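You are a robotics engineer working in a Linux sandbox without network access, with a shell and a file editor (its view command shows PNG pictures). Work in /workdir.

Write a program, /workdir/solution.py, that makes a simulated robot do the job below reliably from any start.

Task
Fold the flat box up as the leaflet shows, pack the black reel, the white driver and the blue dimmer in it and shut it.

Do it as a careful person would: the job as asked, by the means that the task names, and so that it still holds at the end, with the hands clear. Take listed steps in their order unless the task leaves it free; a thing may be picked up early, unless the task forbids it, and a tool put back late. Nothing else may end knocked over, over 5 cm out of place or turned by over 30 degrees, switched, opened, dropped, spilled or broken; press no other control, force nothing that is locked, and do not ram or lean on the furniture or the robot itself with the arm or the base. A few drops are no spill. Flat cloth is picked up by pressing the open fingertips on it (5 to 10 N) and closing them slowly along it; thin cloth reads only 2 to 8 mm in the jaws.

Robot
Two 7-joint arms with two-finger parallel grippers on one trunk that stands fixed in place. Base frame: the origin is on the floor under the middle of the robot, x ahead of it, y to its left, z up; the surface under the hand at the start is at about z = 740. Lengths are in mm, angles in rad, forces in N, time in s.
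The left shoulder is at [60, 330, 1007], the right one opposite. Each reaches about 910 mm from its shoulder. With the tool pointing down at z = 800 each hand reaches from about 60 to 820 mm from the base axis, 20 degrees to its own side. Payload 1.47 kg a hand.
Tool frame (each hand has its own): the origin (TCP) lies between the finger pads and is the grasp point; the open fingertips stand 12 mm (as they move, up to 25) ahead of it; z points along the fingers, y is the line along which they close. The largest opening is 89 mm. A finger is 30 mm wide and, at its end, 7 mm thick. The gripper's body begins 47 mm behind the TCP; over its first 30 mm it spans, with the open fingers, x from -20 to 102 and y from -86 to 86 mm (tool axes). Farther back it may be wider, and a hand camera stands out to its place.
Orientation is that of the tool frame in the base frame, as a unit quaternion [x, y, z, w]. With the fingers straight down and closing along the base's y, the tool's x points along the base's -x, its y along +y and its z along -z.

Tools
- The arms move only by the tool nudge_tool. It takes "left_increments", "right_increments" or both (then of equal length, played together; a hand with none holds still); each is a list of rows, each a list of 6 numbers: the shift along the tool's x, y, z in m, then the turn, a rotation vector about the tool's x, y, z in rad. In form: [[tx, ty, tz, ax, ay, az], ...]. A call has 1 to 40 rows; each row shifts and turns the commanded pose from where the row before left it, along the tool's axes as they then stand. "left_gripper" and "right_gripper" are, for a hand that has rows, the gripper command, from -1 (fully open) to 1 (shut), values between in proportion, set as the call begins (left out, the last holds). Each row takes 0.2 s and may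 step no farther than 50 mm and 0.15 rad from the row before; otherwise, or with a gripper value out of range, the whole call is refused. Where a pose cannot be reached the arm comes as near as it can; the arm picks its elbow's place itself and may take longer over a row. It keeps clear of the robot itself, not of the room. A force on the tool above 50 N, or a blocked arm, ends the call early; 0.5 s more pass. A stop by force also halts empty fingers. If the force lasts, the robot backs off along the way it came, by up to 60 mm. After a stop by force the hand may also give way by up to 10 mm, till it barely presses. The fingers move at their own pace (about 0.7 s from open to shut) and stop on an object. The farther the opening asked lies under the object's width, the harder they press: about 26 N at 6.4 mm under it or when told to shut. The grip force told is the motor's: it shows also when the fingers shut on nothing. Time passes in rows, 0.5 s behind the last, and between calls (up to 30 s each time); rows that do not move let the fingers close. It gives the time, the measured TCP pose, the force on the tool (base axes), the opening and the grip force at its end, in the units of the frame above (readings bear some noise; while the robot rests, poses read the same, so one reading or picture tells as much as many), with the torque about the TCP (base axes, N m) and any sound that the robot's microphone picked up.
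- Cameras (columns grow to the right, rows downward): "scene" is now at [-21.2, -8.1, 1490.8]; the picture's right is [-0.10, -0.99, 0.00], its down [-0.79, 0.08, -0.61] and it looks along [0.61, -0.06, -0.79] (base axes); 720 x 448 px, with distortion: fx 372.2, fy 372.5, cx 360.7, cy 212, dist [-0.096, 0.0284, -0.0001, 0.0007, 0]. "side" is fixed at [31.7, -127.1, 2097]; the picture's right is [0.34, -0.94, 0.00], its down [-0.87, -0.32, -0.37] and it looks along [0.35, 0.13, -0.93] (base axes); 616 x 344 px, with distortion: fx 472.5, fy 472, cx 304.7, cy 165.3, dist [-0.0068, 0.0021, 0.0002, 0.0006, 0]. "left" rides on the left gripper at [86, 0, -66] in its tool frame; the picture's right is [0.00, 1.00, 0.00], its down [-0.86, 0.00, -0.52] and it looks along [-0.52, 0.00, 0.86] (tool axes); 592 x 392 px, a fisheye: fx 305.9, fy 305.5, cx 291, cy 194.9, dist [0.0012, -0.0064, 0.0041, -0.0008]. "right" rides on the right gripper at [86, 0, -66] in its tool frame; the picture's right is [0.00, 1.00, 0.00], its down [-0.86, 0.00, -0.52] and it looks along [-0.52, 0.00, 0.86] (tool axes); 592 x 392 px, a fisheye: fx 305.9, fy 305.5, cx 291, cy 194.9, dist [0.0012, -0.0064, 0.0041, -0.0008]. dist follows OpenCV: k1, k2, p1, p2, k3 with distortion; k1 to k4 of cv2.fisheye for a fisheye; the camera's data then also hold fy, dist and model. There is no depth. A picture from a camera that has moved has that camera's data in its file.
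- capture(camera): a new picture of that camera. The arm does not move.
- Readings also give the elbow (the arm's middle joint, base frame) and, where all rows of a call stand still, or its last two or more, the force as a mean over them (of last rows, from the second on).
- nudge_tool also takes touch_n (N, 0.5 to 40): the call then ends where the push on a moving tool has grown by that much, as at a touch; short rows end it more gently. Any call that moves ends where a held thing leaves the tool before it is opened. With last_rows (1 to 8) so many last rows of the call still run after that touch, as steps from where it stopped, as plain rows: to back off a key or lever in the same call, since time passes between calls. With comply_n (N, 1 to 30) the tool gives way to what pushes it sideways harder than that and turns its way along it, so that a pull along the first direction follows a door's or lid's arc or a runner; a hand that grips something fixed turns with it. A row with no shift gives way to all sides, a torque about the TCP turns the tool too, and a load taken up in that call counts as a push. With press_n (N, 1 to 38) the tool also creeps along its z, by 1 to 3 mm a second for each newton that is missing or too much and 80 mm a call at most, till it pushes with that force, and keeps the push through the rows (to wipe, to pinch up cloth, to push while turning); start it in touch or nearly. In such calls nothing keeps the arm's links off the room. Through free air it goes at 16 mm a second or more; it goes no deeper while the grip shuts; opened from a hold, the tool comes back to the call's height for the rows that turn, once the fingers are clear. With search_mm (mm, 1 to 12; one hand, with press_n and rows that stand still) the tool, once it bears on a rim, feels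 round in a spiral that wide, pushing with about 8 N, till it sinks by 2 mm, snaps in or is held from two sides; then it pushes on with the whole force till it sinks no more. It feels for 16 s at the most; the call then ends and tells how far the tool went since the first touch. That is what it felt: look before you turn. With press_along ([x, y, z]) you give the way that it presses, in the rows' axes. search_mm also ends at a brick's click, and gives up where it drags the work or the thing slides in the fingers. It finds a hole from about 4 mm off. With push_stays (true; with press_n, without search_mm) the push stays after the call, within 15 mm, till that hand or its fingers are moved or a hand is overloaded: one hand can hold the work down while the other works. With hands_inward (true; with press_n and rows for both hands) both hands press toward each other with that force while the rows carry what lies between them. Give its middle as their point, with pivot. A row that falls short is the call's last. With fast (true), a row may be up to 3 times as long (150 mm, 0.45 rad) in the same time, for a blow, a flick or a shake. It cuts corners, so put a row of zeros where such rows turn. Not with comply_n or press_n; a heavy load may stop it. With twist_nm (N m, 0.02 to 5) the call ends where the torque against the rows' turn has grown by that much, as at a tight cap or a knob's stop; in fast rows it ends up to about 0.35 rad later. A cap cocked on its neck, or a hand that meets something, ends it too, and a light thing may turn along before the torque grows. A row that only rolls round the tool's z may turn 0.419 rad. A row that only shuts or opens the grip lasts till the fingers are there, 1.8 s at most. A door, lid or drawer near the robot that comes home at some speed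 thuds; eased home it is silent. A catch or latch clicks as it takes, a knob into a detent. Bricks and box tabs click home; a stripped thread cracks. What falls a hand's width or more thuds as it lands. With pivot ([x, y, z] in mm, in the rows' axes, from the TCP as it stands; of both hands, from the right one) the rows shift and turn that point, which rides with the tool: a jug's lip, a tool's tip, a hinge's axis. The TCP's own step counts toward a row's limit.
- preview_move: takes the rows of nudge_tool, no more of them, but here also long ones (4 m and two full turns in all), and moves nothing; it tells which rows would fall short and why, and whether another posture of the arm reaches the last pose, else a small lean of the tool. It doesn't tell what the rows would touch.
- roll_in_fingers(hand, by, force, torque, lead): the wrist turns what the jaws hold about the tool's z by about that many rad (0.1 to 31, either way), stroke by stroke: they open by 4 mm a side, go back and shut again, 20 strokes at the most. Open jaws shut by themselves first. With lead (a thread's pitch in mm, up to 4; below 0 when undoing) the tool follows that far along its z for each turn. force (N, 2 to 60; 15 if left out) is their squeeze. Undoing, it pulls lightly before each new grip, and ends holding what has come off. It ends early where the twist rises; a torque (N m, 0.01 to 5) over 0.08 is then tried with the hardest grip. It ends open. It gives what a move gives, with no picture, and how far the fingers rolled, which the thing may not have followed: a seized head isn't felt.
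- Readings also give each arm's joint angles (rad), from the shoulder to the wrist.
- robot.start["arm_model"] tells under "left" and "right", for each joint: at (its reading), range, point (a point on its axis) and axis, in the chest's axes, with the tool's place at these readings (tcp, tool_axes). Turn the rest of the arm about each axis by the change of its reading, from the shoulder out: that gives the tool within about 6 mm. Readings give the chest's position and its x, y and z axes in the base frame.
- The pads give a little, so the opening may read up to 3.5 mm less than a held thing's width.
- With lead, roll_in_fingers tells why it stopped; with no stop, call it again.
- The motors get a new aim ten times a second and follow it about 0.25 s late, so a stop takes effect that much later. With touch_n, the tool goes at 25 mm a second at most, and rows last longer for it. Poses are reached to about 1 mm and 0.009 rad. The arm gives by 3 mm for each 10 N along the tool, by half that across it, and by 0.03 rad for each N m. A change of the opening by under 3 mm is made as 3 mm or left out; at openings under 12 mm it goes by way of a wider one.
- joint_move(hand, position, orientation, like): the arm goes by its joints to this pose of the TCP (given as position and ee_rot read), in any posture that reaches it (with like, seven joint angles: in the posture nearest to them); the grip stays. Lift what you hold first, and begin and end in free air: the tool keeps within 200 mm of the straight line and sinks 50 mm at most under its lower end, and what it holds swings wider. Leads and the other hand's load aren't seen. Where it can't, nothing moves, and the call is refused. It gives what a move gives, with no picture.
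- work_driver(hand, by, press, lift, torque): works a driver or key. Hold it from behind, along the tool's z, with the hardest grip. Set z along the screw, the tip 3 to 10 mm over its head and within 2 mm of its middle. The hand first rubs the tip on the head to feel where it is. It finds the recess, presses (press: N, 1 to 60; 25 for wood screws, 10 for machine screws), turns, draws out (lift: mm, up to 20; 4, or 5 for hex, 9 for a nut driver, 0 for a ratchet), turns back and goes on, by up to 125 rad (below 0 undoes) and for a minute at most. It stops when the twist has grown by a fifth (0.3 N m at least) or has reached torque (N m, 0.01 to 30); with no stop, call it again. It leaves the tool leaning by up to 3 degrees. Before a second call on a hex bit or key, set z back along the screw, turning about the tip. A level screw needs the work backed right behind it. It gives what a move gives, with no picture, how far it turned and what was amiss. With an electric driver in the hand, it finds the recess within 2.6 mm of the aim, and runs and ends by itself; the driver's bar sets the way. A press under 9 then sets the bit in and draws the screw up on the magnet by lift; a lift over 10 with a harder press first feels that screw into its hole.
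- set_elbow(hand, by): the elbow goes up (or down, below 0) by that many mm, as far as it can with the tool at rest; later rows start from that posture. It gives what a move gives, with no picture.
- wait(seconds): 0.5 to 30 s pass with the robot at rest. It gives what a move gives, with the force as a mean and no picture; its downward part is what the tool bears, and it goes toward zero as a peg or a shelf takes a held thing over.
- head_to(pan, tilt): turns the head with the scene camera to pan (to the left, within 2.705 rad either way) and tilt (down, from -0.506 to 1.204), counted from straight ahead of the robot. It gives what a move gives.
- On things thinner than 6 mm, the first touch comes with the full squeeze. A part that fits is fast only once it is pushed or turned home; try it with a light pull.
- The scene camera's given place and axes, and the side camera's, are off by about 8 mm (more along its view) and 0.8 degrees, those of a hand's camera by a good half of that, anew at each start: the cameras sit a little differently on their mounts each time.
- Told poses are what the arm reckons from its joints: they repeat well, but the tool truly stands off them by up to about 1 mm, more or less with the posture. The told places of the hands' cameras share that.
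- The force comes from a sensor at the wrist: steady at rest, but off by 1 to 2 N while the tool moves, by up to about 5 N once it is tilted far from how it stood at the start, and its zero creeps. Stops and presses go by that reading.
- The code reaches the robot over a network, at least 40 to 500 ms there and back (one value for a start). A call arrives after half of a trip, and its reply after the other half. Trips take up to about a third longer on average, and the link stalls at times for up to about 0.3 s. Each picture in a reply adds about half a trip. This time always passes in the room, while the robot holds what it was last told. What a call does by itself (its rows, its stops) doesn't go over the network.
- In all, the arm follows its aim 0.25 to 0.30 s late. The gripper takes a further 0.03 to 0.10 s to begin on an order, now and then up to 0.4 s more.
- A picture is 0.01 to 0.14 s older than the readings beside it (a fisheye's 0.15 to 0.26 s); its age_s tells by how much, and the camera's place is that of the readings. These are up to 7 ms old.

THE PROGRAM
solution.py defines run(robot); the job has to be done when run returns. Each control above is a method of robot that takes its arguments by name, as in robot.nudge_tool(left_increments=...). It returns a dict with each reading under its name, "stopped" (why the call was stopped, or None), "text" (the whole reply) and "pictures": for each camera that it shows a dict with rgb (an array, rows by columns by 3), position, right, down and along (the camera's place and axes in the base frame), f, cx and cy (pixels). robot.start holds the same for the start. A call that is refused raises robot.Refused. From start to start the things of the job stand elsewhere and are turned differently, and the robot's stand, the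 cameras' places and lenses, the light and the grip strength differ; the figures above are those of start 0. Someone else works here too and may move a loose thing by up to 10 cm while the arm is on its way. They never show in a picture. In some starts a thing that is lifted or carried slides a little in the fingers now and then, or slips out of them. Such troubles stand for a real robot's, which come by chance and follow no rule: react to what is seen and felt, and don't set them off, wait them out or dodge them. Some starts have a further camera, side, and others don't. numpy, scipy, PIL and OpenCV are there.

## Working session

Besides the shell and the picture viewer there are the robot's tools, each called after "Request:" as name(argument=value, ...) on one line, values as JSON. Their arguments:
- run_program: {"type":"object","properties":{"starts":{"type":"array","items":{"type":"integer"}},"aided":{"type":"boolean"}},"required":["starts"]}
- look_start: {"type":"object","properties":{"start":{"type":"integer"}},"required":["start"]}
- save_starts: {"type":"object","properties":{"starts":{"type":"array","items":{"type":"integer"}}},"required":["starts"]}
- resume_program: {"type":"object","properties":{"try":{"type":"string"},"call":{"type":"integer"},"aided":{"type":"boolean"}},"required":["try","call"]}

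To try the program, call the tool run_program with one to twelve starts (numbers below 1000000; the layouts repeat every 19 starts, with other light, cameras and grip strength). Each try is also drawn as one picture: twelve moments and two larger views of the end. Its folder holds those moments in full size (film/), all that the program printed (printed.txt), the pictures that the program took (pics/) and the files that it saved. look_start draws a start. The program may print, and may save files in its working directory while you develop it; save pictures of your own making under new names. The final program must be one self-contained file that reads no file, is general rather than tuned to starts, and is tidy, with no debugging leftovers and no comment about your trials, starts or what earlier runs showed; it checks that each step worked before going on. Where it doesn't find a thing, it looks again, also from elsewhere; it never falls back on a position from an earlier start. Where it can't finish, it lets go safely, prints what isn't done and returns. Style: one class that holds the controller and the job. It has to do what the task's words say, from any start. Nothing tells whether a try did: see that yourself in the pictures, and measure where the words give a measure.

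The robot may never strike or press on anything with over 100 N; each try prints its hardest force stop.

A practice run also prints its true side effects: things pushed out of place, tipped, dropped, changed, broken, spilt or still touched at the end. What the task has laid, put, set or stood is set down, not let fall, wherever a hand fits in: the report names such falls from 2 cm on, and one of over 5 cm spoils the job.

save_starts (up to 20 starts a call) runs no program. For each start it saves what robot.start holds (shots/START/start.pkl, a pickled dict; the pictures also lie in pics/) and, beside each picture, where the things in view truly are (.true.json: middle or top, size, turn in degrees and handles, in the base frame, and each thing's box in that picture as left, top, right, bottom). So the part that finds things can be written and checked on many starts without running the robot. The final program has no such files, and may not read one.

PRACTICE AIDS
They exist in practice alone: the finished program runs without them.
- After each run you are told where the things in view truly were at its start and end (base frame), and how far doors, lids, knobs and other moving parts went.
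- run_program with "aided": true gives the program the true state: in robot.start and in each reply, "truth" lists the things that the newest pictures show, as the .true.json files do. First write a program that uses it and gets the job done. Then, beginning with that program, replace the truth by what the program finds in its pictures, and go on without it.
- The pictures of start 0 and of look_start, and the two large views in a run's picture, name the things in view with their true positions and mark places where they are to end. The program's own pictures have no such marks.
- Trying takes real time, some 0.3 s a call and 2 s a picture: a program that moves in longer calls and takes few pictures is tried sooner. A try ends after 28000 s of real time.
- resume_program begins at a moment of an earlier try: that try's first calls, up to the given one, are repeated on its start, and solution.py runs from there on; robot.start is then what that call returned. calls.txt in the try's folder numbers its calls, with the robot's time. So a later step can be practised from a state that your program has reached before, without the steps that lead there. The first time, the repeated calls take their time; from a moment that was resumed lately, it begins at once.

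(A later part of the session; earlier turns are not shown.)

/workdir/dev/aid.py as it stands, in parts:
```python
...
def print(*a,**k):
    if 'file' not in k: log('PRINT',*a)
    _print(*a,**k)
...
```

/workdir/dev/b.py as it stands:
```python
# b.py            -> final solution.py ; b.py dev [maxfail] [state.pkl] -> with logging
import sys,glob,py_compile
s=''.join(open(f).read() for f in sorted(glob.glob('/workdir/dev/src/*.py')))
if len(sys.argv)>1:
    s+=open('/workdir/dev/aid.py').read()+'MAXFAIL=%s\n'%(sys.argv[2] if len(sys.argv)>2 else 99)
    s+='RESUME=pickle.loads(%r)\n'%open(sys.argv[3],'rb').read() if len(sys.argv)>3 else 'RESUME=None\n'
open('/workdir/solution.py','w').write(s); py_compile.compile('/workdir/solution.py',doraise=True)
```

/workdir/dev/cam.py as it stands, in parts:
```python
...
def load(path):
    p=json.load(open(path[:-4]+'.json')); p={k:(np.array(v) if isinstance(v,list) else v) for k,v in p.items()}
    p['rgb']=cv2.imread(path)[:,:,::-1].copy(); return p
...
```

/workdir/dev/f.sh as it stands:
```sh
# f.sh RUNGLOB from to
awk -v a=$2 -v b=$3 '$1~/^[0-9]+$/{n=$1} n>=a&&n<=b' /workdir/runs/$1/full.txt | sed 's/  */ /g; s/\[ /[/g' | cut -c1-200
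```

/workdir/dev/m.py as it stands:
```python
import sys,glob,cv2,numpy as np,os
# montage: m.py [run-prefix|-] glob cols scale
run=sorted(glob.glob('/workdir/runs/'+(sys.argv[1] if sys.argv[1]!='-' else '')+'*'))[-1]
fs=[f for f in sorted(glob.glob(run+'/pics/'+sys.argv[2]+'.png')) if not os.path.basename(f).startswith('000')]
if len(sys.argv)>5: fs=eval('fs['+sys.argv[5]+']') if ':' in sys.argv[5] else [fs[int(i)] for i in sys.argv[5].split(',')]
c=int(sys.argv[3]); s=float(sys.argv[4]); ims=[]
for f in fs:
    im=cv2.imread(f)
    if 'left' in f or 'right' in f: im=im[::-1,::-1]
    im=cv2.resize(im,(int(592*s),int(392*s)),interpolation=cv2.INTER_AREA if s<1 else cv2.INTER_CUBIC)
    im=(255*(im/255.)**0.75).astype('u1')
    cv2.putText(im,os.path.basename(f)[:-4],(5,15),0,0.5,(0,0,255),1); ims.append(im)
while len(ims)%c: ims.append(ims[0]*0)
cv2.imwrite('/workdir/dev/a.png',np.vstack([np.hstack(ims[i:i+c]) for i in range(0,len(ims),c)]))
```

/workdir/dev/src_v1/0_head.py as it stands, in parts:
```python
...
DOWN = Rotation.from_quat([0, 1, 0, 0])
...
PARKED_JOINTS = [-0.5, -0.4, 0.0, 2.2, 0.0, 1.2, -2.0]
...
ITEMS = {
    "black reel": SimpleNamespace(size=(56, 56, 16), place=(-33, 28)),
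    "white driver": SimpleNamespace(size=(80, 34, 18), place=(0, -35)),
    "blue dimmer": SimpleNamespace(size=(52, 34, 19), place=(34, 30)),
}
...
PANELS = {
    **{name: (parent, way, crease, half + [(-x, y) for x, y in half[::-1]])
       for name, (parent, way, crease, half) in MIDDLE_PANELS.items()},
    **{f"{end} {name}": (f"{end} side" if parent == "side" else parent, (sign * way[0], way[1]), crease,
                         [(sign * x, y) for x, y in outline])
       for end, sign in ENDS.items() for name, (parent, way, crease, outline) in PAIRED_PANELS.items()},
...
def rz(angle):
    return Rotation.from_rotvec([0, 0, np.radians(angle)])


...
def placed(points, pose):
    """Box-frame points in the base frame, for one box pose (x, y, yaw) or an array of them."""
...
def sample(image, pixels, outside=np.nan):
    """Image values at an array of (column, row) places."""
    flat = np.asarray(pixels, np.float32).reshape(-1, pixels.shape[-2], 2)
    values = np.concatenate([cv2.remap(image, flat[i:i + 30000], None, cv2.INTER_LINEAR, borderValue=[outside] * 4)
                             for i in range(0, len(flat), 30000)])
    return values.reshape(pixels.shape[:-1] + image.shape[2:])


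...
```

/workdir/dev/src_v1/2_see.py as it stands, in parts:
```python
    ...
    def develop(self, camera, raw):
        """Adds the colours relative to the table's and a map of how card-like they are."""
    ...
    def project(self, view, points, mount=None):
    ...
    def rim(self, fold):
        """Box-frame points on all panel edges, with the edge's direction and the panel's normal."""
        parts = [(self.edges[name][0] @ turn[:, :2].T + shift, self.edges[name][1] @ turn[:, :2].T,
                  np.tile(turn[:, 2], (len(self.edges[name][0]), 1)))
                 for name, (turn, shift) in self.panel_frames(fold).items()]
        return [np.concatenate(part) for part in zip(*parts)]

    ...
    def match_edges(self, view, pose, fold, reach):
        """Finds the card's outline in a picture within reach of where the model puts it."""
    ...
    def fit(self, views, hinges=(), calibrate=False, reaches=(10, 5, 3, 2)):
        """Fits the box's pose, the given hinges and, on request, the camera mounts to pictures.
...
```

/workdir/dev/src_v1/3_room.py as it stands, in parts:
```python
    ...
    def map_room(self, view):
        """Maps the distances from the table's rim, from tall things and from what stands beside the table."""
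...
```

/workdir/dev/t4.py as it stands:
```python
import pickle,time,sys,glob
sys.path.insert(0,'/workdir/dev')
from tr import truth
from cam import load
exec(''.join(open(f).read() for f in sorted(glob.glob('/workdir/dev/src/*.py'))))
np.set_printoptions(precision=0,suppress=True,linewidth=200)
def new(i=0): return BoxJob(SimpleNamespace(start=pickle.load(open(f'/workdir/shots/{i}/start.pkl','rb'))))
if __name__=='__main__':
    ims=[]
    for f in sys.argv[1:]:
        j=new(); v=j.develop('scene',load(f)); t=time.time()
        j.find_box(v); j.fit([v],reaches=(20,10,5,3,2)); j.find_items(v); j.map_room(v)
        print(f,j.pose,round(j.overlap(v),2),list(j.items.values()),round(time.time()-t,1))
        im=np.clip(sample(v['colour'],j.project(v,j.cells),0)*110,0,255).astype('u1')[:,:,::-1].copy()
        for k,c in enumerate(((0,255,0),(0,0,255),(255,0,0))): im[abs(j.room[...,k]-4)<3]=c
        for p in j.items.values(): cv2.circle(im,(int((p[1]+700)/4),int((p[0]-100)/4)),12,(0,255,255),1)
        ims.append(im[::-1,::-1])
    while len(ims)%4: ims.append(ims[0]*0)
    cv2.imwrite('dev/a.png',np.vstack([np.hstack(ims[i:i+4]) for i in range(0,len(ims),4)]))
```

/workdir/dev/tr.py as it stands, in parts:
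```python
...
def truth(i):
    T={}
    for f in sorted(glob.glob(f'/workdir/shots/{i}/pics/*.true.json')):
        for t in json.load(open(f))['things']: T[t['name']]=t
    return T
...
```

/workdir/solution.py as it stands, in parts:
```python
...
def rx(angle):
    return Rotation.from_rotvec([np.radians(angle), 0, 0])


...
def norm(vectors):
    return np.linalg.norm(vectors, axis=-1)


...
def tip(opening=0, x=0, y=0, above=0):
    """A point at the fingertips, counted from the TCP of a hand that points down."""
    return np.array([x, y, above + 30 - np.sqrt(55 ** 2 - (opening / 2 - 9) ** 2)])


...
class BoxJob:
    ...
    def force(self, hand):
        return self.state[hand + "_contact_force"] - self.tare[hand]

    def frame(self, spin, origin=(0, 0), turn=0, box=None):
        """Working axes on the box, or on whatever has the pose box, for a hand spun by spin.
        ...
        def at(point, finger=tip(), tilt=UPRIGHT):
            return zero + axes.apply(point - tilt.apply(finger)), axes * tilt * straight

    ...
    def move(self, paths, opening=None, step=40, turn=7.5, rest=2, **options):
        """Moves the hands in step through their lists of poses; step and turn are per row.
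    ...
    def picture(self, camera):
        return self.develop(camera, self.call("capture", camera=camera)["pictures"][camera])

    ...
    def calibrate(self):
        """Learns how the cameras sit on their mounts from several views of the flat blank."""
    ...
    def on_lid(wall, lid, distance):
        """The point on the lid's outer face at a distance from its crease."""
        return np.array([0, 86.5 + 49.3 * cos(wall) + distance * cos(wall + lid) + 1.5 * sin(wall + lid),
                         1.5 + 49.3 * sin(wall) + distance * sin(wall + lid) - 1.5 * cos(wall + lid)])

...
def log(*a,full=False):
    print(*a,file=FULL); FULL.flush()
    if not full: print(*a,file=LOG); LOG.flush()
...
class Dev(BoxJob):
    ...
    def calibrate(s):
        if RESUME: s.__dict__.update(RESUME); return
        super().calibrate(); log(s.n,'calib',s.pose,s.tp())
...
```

View /workdir/dev/a.png

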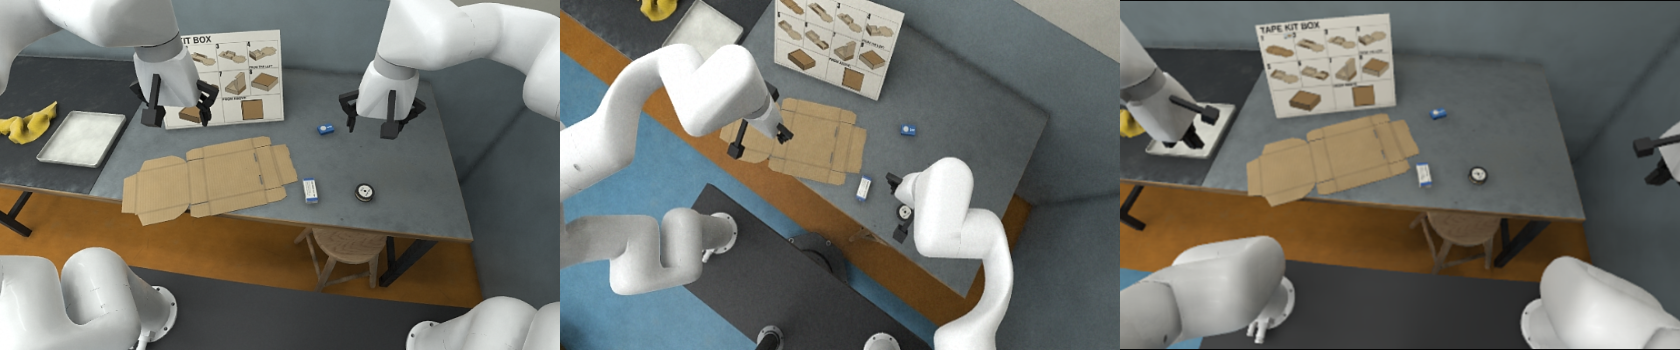

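```bash
cd /workdir && cat dev/tr.py; cat > dev/t5.py <<'E'
from t4 import *
for i in range(19):
    j=new(i); T=truth(i); b=T['flat box']
    j.pose=np.r_[b['centre'][:2],b['yaw']]
    v=j.develop('scene',j.state['pictures']['scene'])
    try:
        j.map_room(v); ys=j.cells[j.room[...,0]>0]
        print(i,j.pose,'table x>%.0f y %.0f..%.0f'%(ys[:,0].min(),ys[:,1].min(),ys[:,1].max()),[np.array(T[n]['centre'][:2]) for n in ITEMS if n in T],'R',np.array(j.state['right_position']),np.array(j.state['right_elbow']),j.shoulder['right'])
    except Exception as e: print(i,e)
E
cd dev && python3 t5.py | sed 's/array//g; s/  */ /g'; sh f.sh 032_start8 1 15
```

```text
import json,glob,numpy as np,pickle
def truth(i):
    T={}
    for f in sorted(glob.glob(f'/workdir/shots/{i}/pics/*.true.json')):
        for t in json.load(open(f))['things']: T[t['name']]=t
    return T
if __name__=='__main__':
    names=set()
    for i in range(19):
        T=truth(i); names|=set(T)
        s=pickle.load(open(f'/workdir/shots/{i}/start.pkl','rb'))
        print(i,*[(T[n]['centre'],T[n]['yaw']) for n in ['flat box','black reel','white driver','blue dimmer']],T['flat box']['size'],T['black reel']['size'],T['white driver']['size'],T['blue dimmer']['size'],s['chest position'])
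    print(names)
    acc={}
    for i in range(19):
        T=truth(i); c=np.array(T['flat box']['centre']); 
        a=np.radians(T['flat box']['yaw'])
        R=np.array([[np.cos(a),np.sin(a),0],[-np.sin(a),np.cos(a),0],[0,0,1]])
        for n,t in T.items():
            if 'pivot' in t:
                acc.setdefault(n,[]).append(np.r_[R@(t['centre']-c),R@(t['pivot']-c),R@t['axis'],R@(t['handles'][0]-c) if 'handles' in t else [0,0,0],t['shut_open']])
    np.set_printoptions(precision=1,suppress=True,linewidth=200)
    for n,v in acc.items(): print(n.ljust(28),len(v),np.mean(v,0),np.std(v,0).max().round(1))
0 [503. 103. 34.] table x>360 y -664..492 [([ 529., -162.]), ([ 731., -273.]), ([ 632., -182.])] R [ 399. -234. 1046.] [ 59. -490. 1258.] [ 60. -330. 1007.]
1 [441. 150. 38.] table x>256 y -568..556 [([ 597., -192.]), ([ 440., -182.]), ([323., -46.])] R [ 404. -225. 1056.] [ 64. -480. 1264.] [ 60. -330. 1007.]
2 [369. 78. -9.] table x>200 y -644..500 [([ 276., -172.]), ([ 387., -237.]), ([533., -76.])] R [ 556. -292. 1012.] [ 155. -439. 1267.] [ 60. -330. 1007.]
3 [585. -3. 2.] table x>356 y -684..448 [([ 512., -359.]), ([ 634., -277.]), ([ 721., -249.])] R [ 445. -385. 1023.] [ 58. -206. 1277.] [ 60. -330. 1007.]
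4 [425. 66. 21.] table x>244 y -528..560 [([ 376., -230.]), ([691., -87.]), ([ 582., -162.])] R [ 435. -309. 1011.] [ 33. -168. 1255.] [ 60. -330. 1007.]
5 [391. 52. 18.] table x>220 y -604..516 [([ 395., -204.]), ([ 284., -215.]), ([ 521., -209.])] R [ 441. -323. 1003.] [ 47. -488. 1259.] [ 60. -330. 1007.]
6 [472. 168. -3.] table x>256 y -588..568 [([330., -36.]), ([ 580., -176.]), ([ 469., -115.])] R [ 436. -153. 1011.] [ 93. -403. 1294.] [ 60. -330. 1007.]
7 [457. 28. 5.] table x>252 y -692..436 [([ 365., -288.]), ([ 465., -347.]), ([ 636., -242.])] R [ 378. -267. 1082.] [ 42. -512. 1242.] [ 60. -330. 1007.]
8 [485. 221. 21.] table x>352 y -468..652 [([ 461., -184.]), ([448., -22.]), ([703., -60.])] R [ 442. -136. 1042.] [ 73. -351. 1304.] [ 60. -330. 1007.]
9 [480. 202. -31.] table x>300 y -532..612 [([ 701., -115.]), ([ 474., -168.]), ([472., -48.])] R [ 370. -127. 1080.] [ 44. -401. 1296.] [ 60. -330. 1007.]
10 [501. 130. 23.] table x>264 y -580..576 [([ 622., -127.]), ([ 416., -180.]), ([333., -93.])] R [ 596. -243. 984.] [ 226. -454. 1221.] [ 60. -330. 1007.]
11 [349. 69. -27.] table x>204 y -640..488 [([ 236., -257.]), ([ 366., -203.]), ([ 457., -272.])] R [ 379. -265. 1064.] [ 40. -513. 1241.] [ 60. -330. 1007.]
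12 [422. 71. 15.] table x>296 y -668..448 [([ 518., -180.]), ([ 469., -386.]), ([ 616., -245.])] R [ 302. -249. 998.] [ -38. -507. 1225.] [ 60. -330. 1007.]
13 [426. 90. 5.] table x>196 y -616..520 [([ 373., -298.]), ([ 355., -185.]), ([ 467., -226.])] R [ 386. -255. 1082.] [ 49. -502. 1250.] [ 60. -330. 1007.]
14 [465. 225. -7.] table x>320 y -520..652 [([673., 58.]), ([ 543., -119.]), ([444., -21.])] R [ 450. -109. 984.] [ 84. -316. 1303.] [ 60. -330. 1007.]
15 [360. -9. 5.] table x>212 y -644..496 [([ 530., -311.]), ([ 419., -312.]), ([ 263., -233.])] R [ 468. -438. 984.] [ 84. -266. 1297.] [ 60. -330. 1007.]
16 [478. 124. -15.] table x>356 y -572..572 [([ 486., -155.]), ([671., -30.]), ([ 652., -139.])] R [ 432. -166. 1052.] [ 93. -424. 1287.] [ 60. -330. 1007.]
17 [526. 218. 14.] table x>320 y -548..588 [([441., -97.]), ([ 619., -241.]), ([600., -66.])] R [ 428. -176. 1040.] [ 86. -432. 1286.] [ 60. -330. 1007.]
18 [506. 172. -12.] table x>300 y -548..576 [([ 657., -138.]), ([ 384., -144.]), ([ 556., -102.])] R [ 428. -177. 1064.] [ 88. -434. 1285.] [ 60. -330. 1007.]
6 travel L[17.1 41.7 192.5] F[0.4 0.5 -0.1] w88.9 [485. 221. 21.]
 J l [0. -6. -5. 130. 28. 62. -110.] [386. 73. 104.] e0.7
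7 look_down L[17.1 41.7 192.5] F[-0. -0. -0.] w88.9 
 ! 8 ['hardest press of base, trunk or arm so far: 51 N', 'stops so far: 2']
8 travel L[-59.5 -82.9 208.2] F[-1.4 0.1 -0.8] w88.9 
 J l [-15. -27. 46. 146. 11. 32. 23.] [317. 46. -42.] e1.1
9 calibrate L[-59.5 -82.9 208.2] F[-0. -0. -0.] w88.9 
 ! 10 ['hardest press of base, trunk or arm so far: 51 N', 'stops so far: 2']
10 travel L[-84.1 -104.2 188.4] F[1.2 -0.8 0.7] w88.9 
 J l [-45. -13. 73. 125. 14. 60. 100.] [407. 71. -111.] e0.7
11 calibrate L[-84.1 -104.2 188.4] F[-0. -0. -0.] w88.9 
 ! 12 ['hardest press of base, trunk or arm so far: 51 N', 'stops so far: 2']
12 travel L[-92.5 -69.5 178.5] F[-0. 0.4 0.1] w88.9 
 J l [-8. -11. 36. 133. 8. 56. -132.] [374. 69. 126.] e0.9
13 calibrate L[-92.5 -69.5 178.5] F[-0. -0. -0.] w88.9 
 ! 14 ['the right forearm leant on something, up to 64 N', 'hardest press of base, trunk or arm so far: 60 N', 'stops so far: 3', 'stopped in row 5 (right hand): the arm was blocked (forearm on someth
14 travel L[-83.4 8.7 198.3] F[-0.1 -0.3 -0.1] w88.9 
 J l [-11. -24. 29. 140. 13. 61. -131.] [347. 88. 122.] e302.4
 J r [26. -35. -28. 135. -16. 79. -109.] [347. 88. -122.] e115.3
 ! 15 ['hardest press of base, trunk or arm so far: 60 N', 'stops so far: 3']
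15 park 
 ! 16 ['hardest press of base, trunk or arm so far: 60 N', 'stops so far: 3']
```

```bash
cd /workdir && sh dev/f.sh 032_start8 417 441 | grep -v "hardest press" ; echo; sh dev/f.sh 032_start8 527 541 | grep -v "\['hardest press"
```

```text
417 look_down L[-1.8 312.3 174.4] F[-0. -0. -0.] w88.9 
388-417 flap F45/44
418 travel 
 J l [-23. -34. -7. 139. -4. 76. -118.] [347. 88. 122.] e1.5
419 survey 
419 at [435.1 118. -1.7] err [1.1 1. 0.3] margins [31.]
420 travel L[0.7 357.9 109.7] F[0.1 -0.1 -0.2] w69.5 
 J l [-45. -3. 24. 137. 1. 45. 66.] [353. 58. -68.] e0.8
421 travel L[0.7 358.1 109.7] F[-0.2 -0. 0.2] w69.5 R[-1.9 -81.9 111.2] F[-0.1 0.2 -0.4] w30.0 
 J r [-77. -33. 114. 111. 35. 59. 22.] [460. 64. 46.] e2.5
422 track L[0.7 358.1 109.7] F[-0.2 -0. 0.2] w69.5 R[-1.9 -81.9 111.2] F[-0. -0. -0.] w30.0 
423 track L[0.7 358.1 109.7] F[-0.2 -0. 0.2] w69.5 R[-1.9 -81.9 111.2] F[-0. -0. -0.] w30.0 
424 raise_back L[0.6 359.2 109.7] F[-0.2 -0. 0.1] w69.5 R[-0.4 -83.4 12. ] F[0.5 0.1 0.3] w30.0 
425 raise_back L[0.6 359.2 109.7] F[-0.2 0.3 -0.1] w69.5 R[0.4 -82.4 12. ] F[-0.7 -0.5 -1.5] w9.5 IW=91 [434. 119. -2.]
426 track L[0.6 359.2 109.7] F[-0.2 0.3 -0.1] w69.5 R[0.4 -82.4 12. ] F[-0.7 -0.5 -1.5] w9.5 
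427 track L[0.6 359.2 109.7] F[-0.2 0.3 -0.1] w69.5 R[0.4 -82.4 12. ] F[-0.7 -0.5 -1.5] w9.5 
428 get_under L[0.8 360.1 4. ] F[-0.1 0.1 -0. ] w69.5 R[-0.5 -87.6 12. ] F[0.9 0.1 -2.1] w9.5 [434. 118. -2.]
429 get_under L[2.5 360.2 0.8] F[0.2 -0.6 -2.9] w69.9 R[-0.4 -87.6 12. ] F[0.4 0. -1.9] w9.5 [434. 119. -2.]
430 get_under L[1.6 316.1 2.1] F[-0.1 -2.1 -0.5] w69.5 R[0. -88.2 11.9] F[0.3 2.5 -2. ] w9.5 F=88 [435. 118. -2.]
431 get_under L[1.5 313.6 2.7] F[-0.6 -4. -0.4] w69.5 R[0. -88.3 11.9] F[0.4 2.8 -2. ] w9.5 F=91
432 get_under L[1.7 311.8 3. ] F[-0.5 -6.4 -0.5] w69.5 R[0.2 -89.9 11.7] F[0.8 4.8 -2.5] w9.5 [435. 116. -2.]
433 get_under L[2. 311.1 3.1] F[-0.7 -7. -0.4] w69.5 R[0.5 -90.4 11.6] F[1.1 5.6 -3. ] w9.5 
PRINT While trying to raise the back wall: the fingers missed the edge of the back wall
434 rise L[3.1 311.5 5.4] F[-0.9 -4. -0.1] w69.5 R[0.5 -90.1 11.6] F[0.8 5.2 -2.6] w9.5 L=1 F=90
435 rise L[2.1 310.6 122.8] F[-0.3 -0.1 0.1] w69.5 R[-0.1 -87. 11.6] F[0.1 -0.3 0.4] w9.5 L=0 F=52 [435. 119. -2.]
436 rise L[2.1 310.5 122.7] F[-0.3 0.1 0.1] w69.5 R[-0.1 -88.7 11.7] F[0.2 0.2 0.5] w29.6 IW=90 [435. 118. -2.]
437 rise L[2.1 310.5 122.7] F[-0.1 0.2 -0.1] w69.5 R[-1.1 -88.4 115. ] F[-0. -0. 0.2] w29.3 
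438 travel 
 J l [-19. -35. -9. 139. -6. 75. -116.] [347. 88. 122.] e1.0
 J r [-27. -34. -3. 139. -2. 75. -120.] [347. 88. -122.] e2.2
439 measure_lid 
440 travel 
 J r [-0. -1. 38. 122. 28. 46. -70.] [421. 57. -63.] e0.3
441 look_down 
417-441 wall FAILED F45/52

527 look_down R[0.2 -54.7 172. ] F[-0. -0. -0.] w88.9 
507-527 dimmer 
528 travel 
 J r [-4. -37. -22. 138. -13. 78. -108.] [347. 88. -122.] e1.2
529 survey 
530 travel R[3.2 -82.2 109. ] F[-0. 1.6 1. ] w0.0 
 J r [22. 12. 5. 135. 96. 48. -52.] [364. 50. -35.] e3.4
531 travel R[3.4 -82.2 109.1] F[-0.2 -0.1 -0.2] w0.0 
 J l [-22. -6. -5. 120. 22. 79. -35.] [428. 91. 31.] e0.7
532 track R[3.4 -82.2 109.1] F[-0.2 -0.1 -0.2] w0.0 
533 track R[3.4 -82.2 109.1] F[-0.2 -0.1 -0.2] w0.0 
534 press R[-0.9 -80.1 61.1] F[-0.5 0.1 0.1] w0.0 
535 press R[1.2 -80.6 56.6] F[1.9 1.6 -5.3] w0.0 
536 press R[1.1 -80.7 56. ] F[0.4 0.4 -9.6] w0.0 
537 press R[1.1 -80.1 55.4] F[1.7 1.1 -14.2] w0.0 
538 shut L[0.2 250.4 90.9] F[-0.2 -0.4 -0. ] w0.0 R[1.1 -80. 55.3] F[1.8 1.2 -14.2] w0.0 
539 shut L[8.9 6.8 166.2] F[-0.3 -0.4 -0.7] w9.1 R[6.5 -86.8 56.9] F[3.3 1.2 -6.4] w0.0 NS=92 NWg=96 L=58 [441. 108. -3.]
PRINT While trying to shut the lid: stopped in row 34 (left hand): the force on the tool passed its limit at 65 N (the readings are from after the stop); the commanded pose is now the measured one
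540 rise L[9.9 8.5 166.8] F[0.1 -0.5 -0.6] w0.0 R[6.7 -87.5 56.8] F[-1.4 0.6 -2.6] w0.0 NWg=96
541 rise L[9.9 8.6 166.8] F[0. -0.8 -0.3] w0.0 R[6.9 -85.9 126.4] F[-0.3 -0.3 -0.3] w0.0 
```

```bash
cd /workdir && cat > dev/x.sh <<'E'
# x.sh STATE.pkl extra.py : dev build with def exp(s) run instead of the job
python3 /workdir/dev/b.py dev 99 $1 && cat $2 >> /workdir/solution.py && cat >> /workdir/solution.py <<'F'
def run(robot):
    s=Dev(robot); s.calibrate()
    try: exp(s)
    except Exception: log(traceback.format_exc()[-900:])
F
E
cat > dev/x1.py <<'E'
def exp(self):
    box=self.frame(180); self.pose=np.array([435,118,-2.]); box=self.frame(180)
    pushing=lambda wall,lid: box.at(self.on_lid(wall, lid, 135), tip(y=-4), rx(-25))
    self.move({"left": [pushing(*a) for a in ((40, 10), (60, 15))]}, step=10)
    for a in ((75,20),(82,22),(90,25),(90,30),(90,35),(90,40),(90,44),(90,47),(90,50),(90,53),(90,55)):
        self.move({"left":[pushing(*a)]},step=10,rest=1)
        if norm(self.force('left'))>12: self.picture('scene'); self.picture('right'); self.picture('left'); break
E
sh dev/x.sh runs/032_start8/state_527.pkl dev/x1.py; python3 dev/m.py 032_start8 '42[2367]_*' 4 0.7
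```

```text
(no output)
```

Request:
resume_program(try="032_start8", call=538, aided=true)

```text
start 8: the program ran to its end; ended at 1325 s after 9 calls; force stops 0; side effects: kit box roll is still touched; kit box lid is still touched; picture: runs/033_start8/film.png
truly, at the start (base frame, mm): flat box middle [485.0, 221.0, 741.0], turned 21.0 degrees; black reel middle [461.0, -184.0, 748.0], turned 150.0 degrees; flat box inside top [484.0, 223.0, 743.0], turned 21.0 degrees; white driver middle [448.0, -22.0, 749.0], turned -168.0 degrees; blue dimmer middle [703.0, -60.0, 749.0], turned -64.0 degrees; flat box left back ear middle [346.0, 287.0, 741.0], turned to 0.0 degrees (shut 90.0, open 0.0); flat box left side middle [386.0, 183.0, 741.0], turned to 0.0 degrees (shut 90.0, open 0.0); flat box back wall middle [445.0, 325.0, 741.0], turned to -0.0 degrees (shut 90.0, open 0.0); flat box left front ear middle [426.0, 78.0, 741.0], turned to -0.0 degrees (shut 90.0, open 0.0); flat box left lid wing middle [316.0, 393.0, 741.0], turned to 0.0 degrees (shut 90.0, open 0.0); flat box inner wall middle [544.0, 66.0, 741.0], turned to -0.0 degrees (shut 90.0, open 0.0); flat box lid middle [407.0, 424.0, 741.0], turned to -0.0 degrees (shut 90.0, open 0.0); flat box wall top middle [535.0, 91.0, 741.0], turned to -0.0 degrees (shut 90.0, open 0.0); flat box right back ear middle [544.0, 363.0, 741.0], turned to 0.0 degrees (shut 90.0, open 0.0); flat box front wall middle [525.0, 117.0, 741.0], turned to -0.0 degrees (shut 90.0, open 0.0); flat box right side middle [584.0, 259.0, 741.0], turned to -0.0 degrees (shut 90.0, open 0.0)
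truly, at the end (base frame, mm): flat box middle [436.0, 119.0, 742.0], turned -2.0 degrees; black reel middle [405.0, 148.0, 752.0], turned 148.0 degrees; flat box inside top [436.0, 121.0, 743.0], turned -2.0 degrees; white driver middle [434.0, 85.0, 752.0], turned 179.0 degrees; blue dimmer middle [470.0, 149.0, 753.0], turned -2.0 degrees; flat box wall top middle [433.0, 36.0, 791.0], turned to 88.4 degrees (shut 90.0, open 0.0); flat box front wall middle [433.0, 32.0, 766.0], turned to 90.4 degrees (shut 90.0, open 0.0); flat box lid flap middle [435.0, 103.0, 917.0], turned to 52.1 degrees (shut 90.0, open 0.0); flat box inner wall middle [433.0, 40.0, 766.0], turned to 90.7 degrees (shut 90.0, open 0.0); flat box right front ear middle [485.0, 34.0, 765.0], turned to 90.0 degrees (shut 90.0, open 0.0); flat box left front ear middle [381.0, 37.0, 766.0], turned to 90.0 degrees (shut 90.0, open 0.0); flat box lid middle [437.0, 173.0, 853.0], turned to 58.8 degrees (shut 90.0, open 0.0); flat box right lid wing middle [512.0, 154.0, 844.0], turned to 96.7 degrees (shut 90.0, open 0.0); flat box left lid wing middle [362.0, 158.0, 844.0], turned to 95.4 degrees (shut 90.0, open 0.0); flat box right side middle [517.0, 116.0, 767.0], turned to 91.6 degrees (shut 90.0, open 0.0); flat box left side middle [355.0, 121.0, 767.0], turned to 90.6 degrees (shut 90.0, open 0.0)
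truly, parts that move: flat box left back ear turns from 90 (shut) to 0 (open) degrees: 0 at the start, -71.5 to 163.5 on the way, 93.2 at the end; flat box left side turns from 90 (shut) to 0 (open) degrees: 0 at the start, 0 to 158.6 on the way, 90.6 at the end; flat box back wall turns from 90 (shut) to 0 (open) degrees: -0 at the start, -0.7 to 29.2 on the way, 28.9 at the end; flat box left front ear turns from 90 (shut) to 0 (open) degrees: -0 at the start, -71.6 to 165.3 on the way, 90 at the end; flat box left lid wing turns from 90 (shut) to 0 (open) degrees: 0 at the start, 0 to 164.4 on the way, 95.4 at the end; flat box inner wall turns from 90 (shut) to 0 (open) degrees: -0 at the start, -0 to 109 on the way, 90.7 at the end; flat box lid turns from 90 (shut) to 0 (open) degrees: -0 at the start, -0 to 62.7 on the way, 58.8 at the end; flat box wall top turns from 90 (shut) to 0 (open) degrees: -0 at the start, -0 to 98.6 on the way, 88.4 at the end
```

View /workdir/dev/a.png

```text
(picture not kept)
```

```bash
cd /workdir && sh dev/f.sh '033*' 0 100 | grep -v "\['hardest"
```

```text
1 exp L[-1.1 151. 172.8] F[0.3 0.3 -0.2] w0.0 R[1. -78.5 55.4] F[1.4 2.1 -13.3] w0.0 WT=88 F=52 FW=90 IW=91 FFE=90 NFE=90 L=40 FWg=97 NWg=96 FS=92 NS=90 [434. 120. -1.]
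2 exp L[0.6 92. 182.2] F[0.6 0.3 -0.5] w0.0 R[1. -78.5 55.4] F[1.4 2.3 -13.4] w0.0 L=50
3 exp L[-0.6 66.6 180.2] F[0.4 -0.1 -0. ] w0.0 R[1. -78.5 55.4] F[1.3 2.1 -13.5] w0.0 L=53
4 exp L[0.4 34. 171.5] F[0.2 0.2 -0.4] w0.0 R[1. -78.5 55.4] F[1.4 2.1 -13.4] w0.0 L=58
5 exp L[0.2 25.3 168.1] F[2.2 -2.2 -3.2] w0.0 R[1.1 -78.5 55.4] F[1.1 2.1 -13.1] w0.0 L=59
6 exp L[1.9 18.5 167.8] F[5.4 -8.2 -12.7] w0.0 R[1.9 -79.7 55.6] F[-0.2 2.2 -11.8] w0.0 [436. 119. -2.]
7 exp L[1.9 18.5 167.8] F[5.4 -8.2 -12.7] w0.0 R[1.9 -79.7 55.6] F[-0.2 2.2 -11.8] w0.0 
8 exp L[1.9 18.5 167.8] F[5.4 -8.2 -12.7] w0.0 R[1.9 -79.7 55.6] F[-0.2 2.2 -11.8] w0.0 
9 exp L[1.9 18.5 167.8] F[5.4 -8.2 -12.7] w0.0 R[1.9 -79.7 55.6] F[-0.2 2.2 -11.8] w0.0 
```

```bash
cd /workdir && sh dev/f.sh 032_start2 324 334 | grep -v "\['hardest"; ls runs/032_start8/pics | grep -E '^4[23].*png' | tr '\n' ' '; python3 dev/m.py 032_start8 '43[45]_*' 2 1
```

```text
324 survey 
324 slide [386.3 104.3 -8.1] -> [386.3 104.3 12. ]
325 travel L[0.5 160.8 109.5] F[0.1 0.3 -0.3] w0.0 R[-0.8 -29.9 109.4] F[-0.3 -0.7 0.1] w0.0 
 J r [-13. 14. 62. 131. -5. 27. 59.] [384. 41. 46.] e1.0
 J l [-16. -14. 21. 148. 20. 48. -17.] [302. 59. 9.] e1.0
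326 track L[0.5 160.8 109.5] F[-0. -0. -0.] w0.0 R[-0.8 -29.9 109.4] F[-0. -0. -0.] w0.0 
327 track L[0.5 160.8 109.5] F[-0. -0. -0.] w0.0 R[-0.8 -29.9 109.4] F[-0. -0. -0.] w0.0 
 ! 328 []
328 press L[-0.8 159.2 8.9] F[-0.1 -0. -0. ] w0.0 R[-1.5 -31.4 8.9] F[-0.1 -0.2 -0.2] w0.0 
PRINT While trying to fold up the far wing: something is under the holding finger
329 rise L[-1.5 159. 115.9] F[0.1 -0.1 0.5] w0.0 R[-1.4 -31.3 9. ] F[0.1 -0.2 -0.2] w0.0 
330 rise L[-1.1 159. 115.7] F[0. -0.1 0.5] w0.0 R[-1.3 -31.7 116.7] F[-0.2 0.2 0.4] w0.0 
331 travel 
 J l [-15. -35. -13. 138. -8. 76. -114.] [347. 88. 122.] e0.9
 J r [-19. -35. -9. 139. -6. 76. -116.] [346. 88. -122.] e0.9
332 survey 
333 travel L[-6.3 234.4 172.7] F[0.1 -0.2 -0. ] w88.7 
 J l [0. -15. -15. 141. 23. 62. -117.] [337. 75. 114.] e0.2
334 look_down L[-6.3 234.4 172.7] F[-0. -0. -0.] w88.7 
322-334 wing FAILED 
426_scene.png 428_left.png 430_scene.png 433_left.png 434_right.png 
```

View /workdir/dev/a.png

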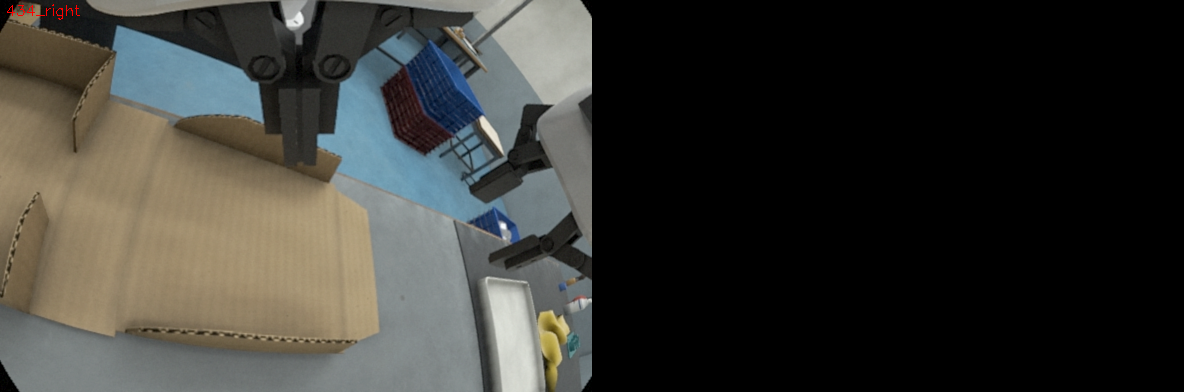

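```bash
cd /workdir && sed -n 328,330p runs/032_start2/calls.txt | cut -c1-400; sh dev/f.sh 032_start2 336 345 | grep -v "\['hardest"; sh dev/f.sh 032_start8 346 353 | grep -v "\['hardest"; cat runs/032_start2/printed.txt | head; ls runs/032_start8/pics | grep -E '^4[5-8].*png' | tr '\n' ' '
```

```text
328 820.5 s nudge_tool
329 822.2 s nudge_tool
330 823.9 s nudge_tool
336 survey 
336 slide [386.2 104.4 -8. ] -> [386.2 104.4 12. ]
337 travel L[-0.2 159.6 109.7] F[0.2 0.3 -0.1] w0.0 R[-0.9 -28.8 111.9] F[-0.4 -0.7 -0. ] w0.0 
 J r [-14. 14. 63. 131. -5. 27. 59.] [384. 41. 46.] e2.3
 J l [-13. -14. 18. 148. 20. 48. -17.] [302. 59. 9.] e0.6
338 track L[-0.2 159.6 109.7] F[-0. -0. -0.] w0.0 R[-0.9 -28.8 111.9] F[-0. -0. -0.] w0.0 
339 track L[-0.2 159.6 109.7] F[-0. -0. -0.] w0.0 R[-0.9 -28.8 111.9] F[-0. -0. -0.] w0.0 
340 press L[0. 159.4 8.9] F[-0.1 -0.3 0.5] w0.0 R[-0.3 -31. 8.9] F[-0.2 0.1 -0. ] w0.0 
341 press L[-0.4 160.5 3.2] F[2. 0.2 -6.7] w0.0 R[0.8 -29.3 8.6] F[3.2 3.5 -13.1] w0.0 [386. 105. -8.]
342 press L[-0.5 160.5 3. ] F[3. 0.2 -11.8] w0.0 R[0.8 -30.3 8.5] F[-0.7 0.8 -11.9] w0.0 
343 press L[-0.5 160.5 3. ] F[0.5 -0.5 -13. ] w0.0 R[0.8 -30.3 8.4] F[1.1 1.3 -15.7] w0.0 
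344 slide L[-60.5 146.1 3.2] F[-5.6 -3.2 -11.1] w0.0 R[13.7 -28.2 8.6] F[4.5 3. -16. ] w0.0 [393. 105. 11.]
345 rise L[-61.6 146.1 5. ] F[-0.2 -0.4 0.3] w0.0 R[13.7 -28.2 8.6] F[4.6 3.1 -15.8] w0.0 
346 travel L[-0.1 159.7 108.7] F[0.1 0.4 0.3] w0.0 R[-3.5 -30. 110.8] F[0.1 0.1 0.4] w0.0 
 J r [5. 22. 40. 116. -7. 32. 60.] [450. 45. 47.] e3.6
 J l [-11. 6. 14. 126. 10. 50. -17.] [406. 63. 16.] e1.4
347 track L[-0.1 159.7 108.7] F[-0. -0. -0.] w0.0 R[-3.5 -30. 110.8] F[-0. -0. -0.] w0.0 
348 track L[-0.1 159.7 108.7] F[-0. -0. -0.] w0.0 R[-3.5 -30. 110.8] F[-0. -0. -0.] w0.0 
349 press L[-0.6 160. 9.5] F[0. -0.1 -0.2] w0.0 R[-0.5 -30.5 9.4] F[-0.1 -0.2 -0.1] w0.0 
350 press L[-0.2 160.5 3.6] F[3.6 -0.6 -7.3] w0.0 R[0. -29.4 9.4] F[1.6 3.7 -12.3] w0.0 
351 press L[-0.2 160.5 3.4] F[2.2 -0.4 -11.6] w0.0 R[0.1 -29.6 9.3] F[0.5 1.2 -13.6] w0.0 
352 press L[-0.2 160.6 3.4] F[0.7 1. -12.6] w0.0 R[0.2 -30.2 9.4] F[-0.7 0.5 -13.4] w0.0 
353 slide L[-90.4 145.4 3.3] F[-5.7 -2.2 -11.8] w0.0 R[-40.6 -40.3 8.6] F[-3.1 -0.8 -13.3] w0.0 [433. 116. -2.]
While trying to fold up the far wing: something is under the holding finger
The box is folded, packed and shut.
456_scene.png 458_left.png 460_scene.png 463_left.png 464_right.png 467_left.png 468_right.png 480_scene.png 482_right.png 484_scene.png 487_left.png 488_right.png 
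```

```bash
cd /workdir && cat > dev/t6.py <<'E'
# t6.py RUN state pose|- pics... : fit and draw matches
from t4 import *
np.set_printoptions(precision=1)
def setup(run,st):
    j=new(); j.__dict__.update(pickle.load(open(f'/workdir/runs/{run}/state_{st}.pkl','rb'))); return j
def view(j,run,n):
    f=glob.glob(f'/workdir/runs/{run}/pics/{n}*.png')[0]; return j.develop(f[:-4].split('_')[-1],load(f))
def draw(j,views,S=1.25):
    ims=[]
    for v in views:
        im=cv2.resize(np.ascontiguousarray(v['rgb'][:,:,::-1]),None,fx=S,fy=S,interpolation=cv2.INTER_CUBIC)
        P=j.project(v,placed(j.rim(j.fold)[0],j.pose)); idx,ac,fo=j.match_edges(v,j.pose,j.fold,3)
        for p in P[::2]:
            if np.abs(p).max()<2000: cv2.circle(im,tuple(np.int32((p+.5)*S)),0,(0,0,255),-1)
        for i,a,f in zip(idx,ac,fo):
            p=P[i]+a*(f-P[i]@a); cv2.circle(im,tuple(np.int32((p+.5)*S)),1,(0,255,0),-1)
        ims.append(cv2.resize(im,(int(im.shape[1]*392*S/im.shape[0]),int(392*S))))
    cv2.imwrite('/workdir/dev/a.png',np.hstack(ims))
if __name__=='__main__':
    run,st,pose=sys.argv[1:4]; j=setup(run,st)
    if pose!='-': j.pose=np.array(eval(pose),float)
    V=[view(j,run,n) for n in sys.argv[4:]]; print(j.pose); print(j.fit(V),j.pose); draw(j,V)
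E
cd dev; python3 t6.py 032_start8 417 435.1,118,-1.7 467 468
```

```text
[435.1 118.   -1.7]
166 [434.9 121.5  -1.6]
```

View /workdir/dev/a.png

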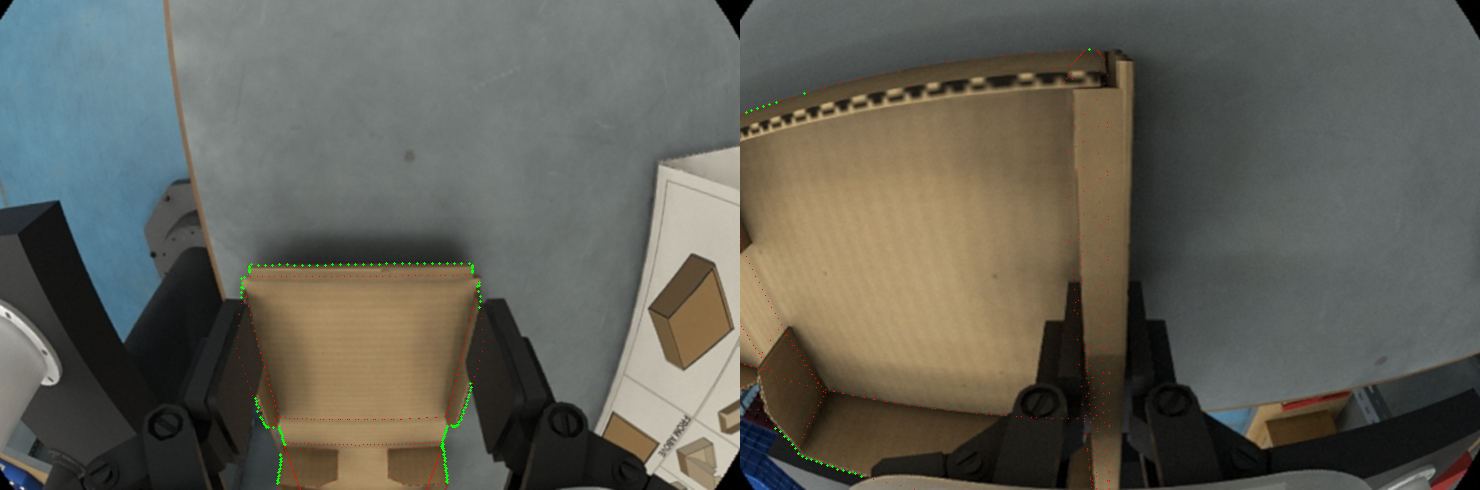

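```bash
cd /workdir; cd dev; cat > t7.py <<'E'
from t4 import *
np.set_printoptions(precision=2)
j=new(0); m=j.state['arm_model']['right']; ch=np.array(j.state['chest position'])
def fk(q):
    P=np.array(m['point']+[m['tcp']],float); A=np.array(m['axis'],float); T=np.array(m['tool_axes'],float)
    for i in range(7):
        R=Rotation.from_rotvec(A[i]*(q[i]-m['at'][i])); P[i+1:]=P[i]+R.apply(P[i+1:]-P[i]); A=np.r_[A[:i+1],R.apply(A)[i+1:]]; T=R.apply(T)
    return P+ch,T
if __name__=='__main__':
  print(np.degrees(m['range']))
  for goal in ((400,-300,1180),(400,-300,1160),(420,-300,1160)):
    R=(rz(-90)*DOWN).as_matrix().T
    r=least_squares(lambda q:np.r_[fk(q)[0][-1]-goal,100*(fk(q)[1]-R).ravel(),100*q[2]],PARKED_JOINTS)
    print(r.x,r.cost,fk(r.x)[0][3:6])
E
python3 t7.py
cat > t8.py <<'E'
from t6 import *
import os,re
# ear pictures: dark-line score per angle
for run in ['031_start7','032_start0','032_start1','032_start2','032_start8']:
    sts=sorted(int(f[6:-4]) for f in os.listdir('/workdir/runs/'+run) if f.startswith('state'))
    calls=[l.split() for l in open(f'/workdir/runs/{run}/calls.txt')]
    pics=sorted(f for f in os.listdir(f'/workdir/runs/{run}/pics') if f.endswith('png') and f[:3]!='000')
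    caps=[int(c[0]) for c in calls if 'capture' in c]
    for a,b in zip(sts,sts[1:]):
        name=setup(run,a).step
        if not name.endswith('ear'): continue
        ear=name[12:]; j=setup(run,b); v=view(j,run,pics[caps.index(b)][:3])
        g=v['colour'][...,0]; dark=np.log(cv2.morphologyEx(g,cv2.MORPH_CLOSE,np.ones((9,9)))/g)
        dark=cv2.GaussianBlur(dark,(0,0),1.5)
        out=[]
        for e in [n for n in PANELS if 'ear' in n[5:]]:
            sc=[]
            A=range(-70,130,3)
            for ang in A:
                P=j.rim({**j.fold,e:ang})[0][j.owner==e]; P=P[P[:,2]>44][2:] if 0 else P[P[:,2]>44]
                sc.append(np.nan_to_num(np.median(sample(dark,j.project(v,placed(P,j.pose))))))
            out.append('%s%s %d %.2f'%('*' if e==ear else '',e[:6],A[np.argmax(sc)],max(sc)))
        print(run,out)
E
python3 t8.py
```

```text
[[-175.  175.]
 [-116.  118.]
 [-175.  175.]
 [  -3.  181.]
 [-175.  175.]
 [ -95.  178.]
 [-175.  175.]]
[ 0.09 -0.38 -0.    1.8   0.    1.72 -1.48] 4.488996993449774e-09 [[  -1.12 -335.56 1298.21]
 [ 324.32 -306.7  1426.84]
 [ 324.32 -306.7  1426.84]]
[ 0.09 -0.41  0.    1.88  0.    1.67 -1.48] 4.488996994579691e-09 [[  -7.79 -336.15 1296.72]
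 [ 324.32 -306.7  1406.84]
 [ 324.32 -306.7  1406.84]]
[ 0.08 -0.34 -0.    1.83  0.    1.66 -1.49] 4.488996988680926e-09 [[  10.82 -334.26 1300.48]
 [ 344.29 -306.33 1406.84]
 [ 344.29 -306.33 1406.84]]
031_start7 ['near f -70 0.00', 'near b -40 0.19', 'far fr 125 0.08', '*far ba 101 0.28']
031_start7 ['near f -70 0.00', '*near b 104 0.28', 'far fr -70 0.00', 'far ba 92 0.28']
031_start7 ['near f -40 0.19', 'near b 92 0.18', '*far fr 92 0.25', 'far ba -64 0.70']
031_start7 ['*near f 95 0.28', 'near b -4 0.67', 'far fr 95 0.22', 'far ba 92 0.17']
032_start0 ['near f -70 0.00', 'near b -40 0.25', 'far fr -43 0.18', '*far ba -64 0.46']
032_start0 ['near f -70 0.00', 'near b -40 0.22', 'far fr -43 0.19', '*far ba 119 0.40']
032_start1 ['near f -70 0.00', 'near b -40 0.22', 'far fr -46 0.24', '*far ba 128 0.16']
032_start1 ['near f -70 0.00', 'near b -40 0.26', 'far fr -46 0.23', '*far ba 125 0.21']
032_start2 ['near f -70 0.00', 'near b -40 0.18', 'far fr -40 0.09', '*far ba 104 0.23']
032_start2 ['near f -70 0.00', '*near b 104 0.18', 'far fr -70 0.00', 'far ba 92 0.20']
032_start2 ['near f 101 0.16', 'near b 95 0.06', '*far fr 92 0.16', 'far ba 38 0.31']
032_start2 ['*near f 92 0.20', 'near b -43 0.29', 'far fr 92 0.25', 'far ba 92 0.11']
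032_start8 ['near f -70 0.00', 'near b -40 0.24', 'far fr -70 0.00', '*far ba 92 0.27']
032_start8 ['near f -67 0.12', '*near b 110 0.23', 'far fr -70 0.00', 'far ba 92 0.22']
032_start8 ['near f 104 0.28', 'near b 92 0.11', '*far fr 92 0.23', 'far ba 128 0.24']
032_start8 ['*near f 95 0.27', 'near b -67 0.21', 'far fr 92 0.25', 'far ba 92 0.13']
```

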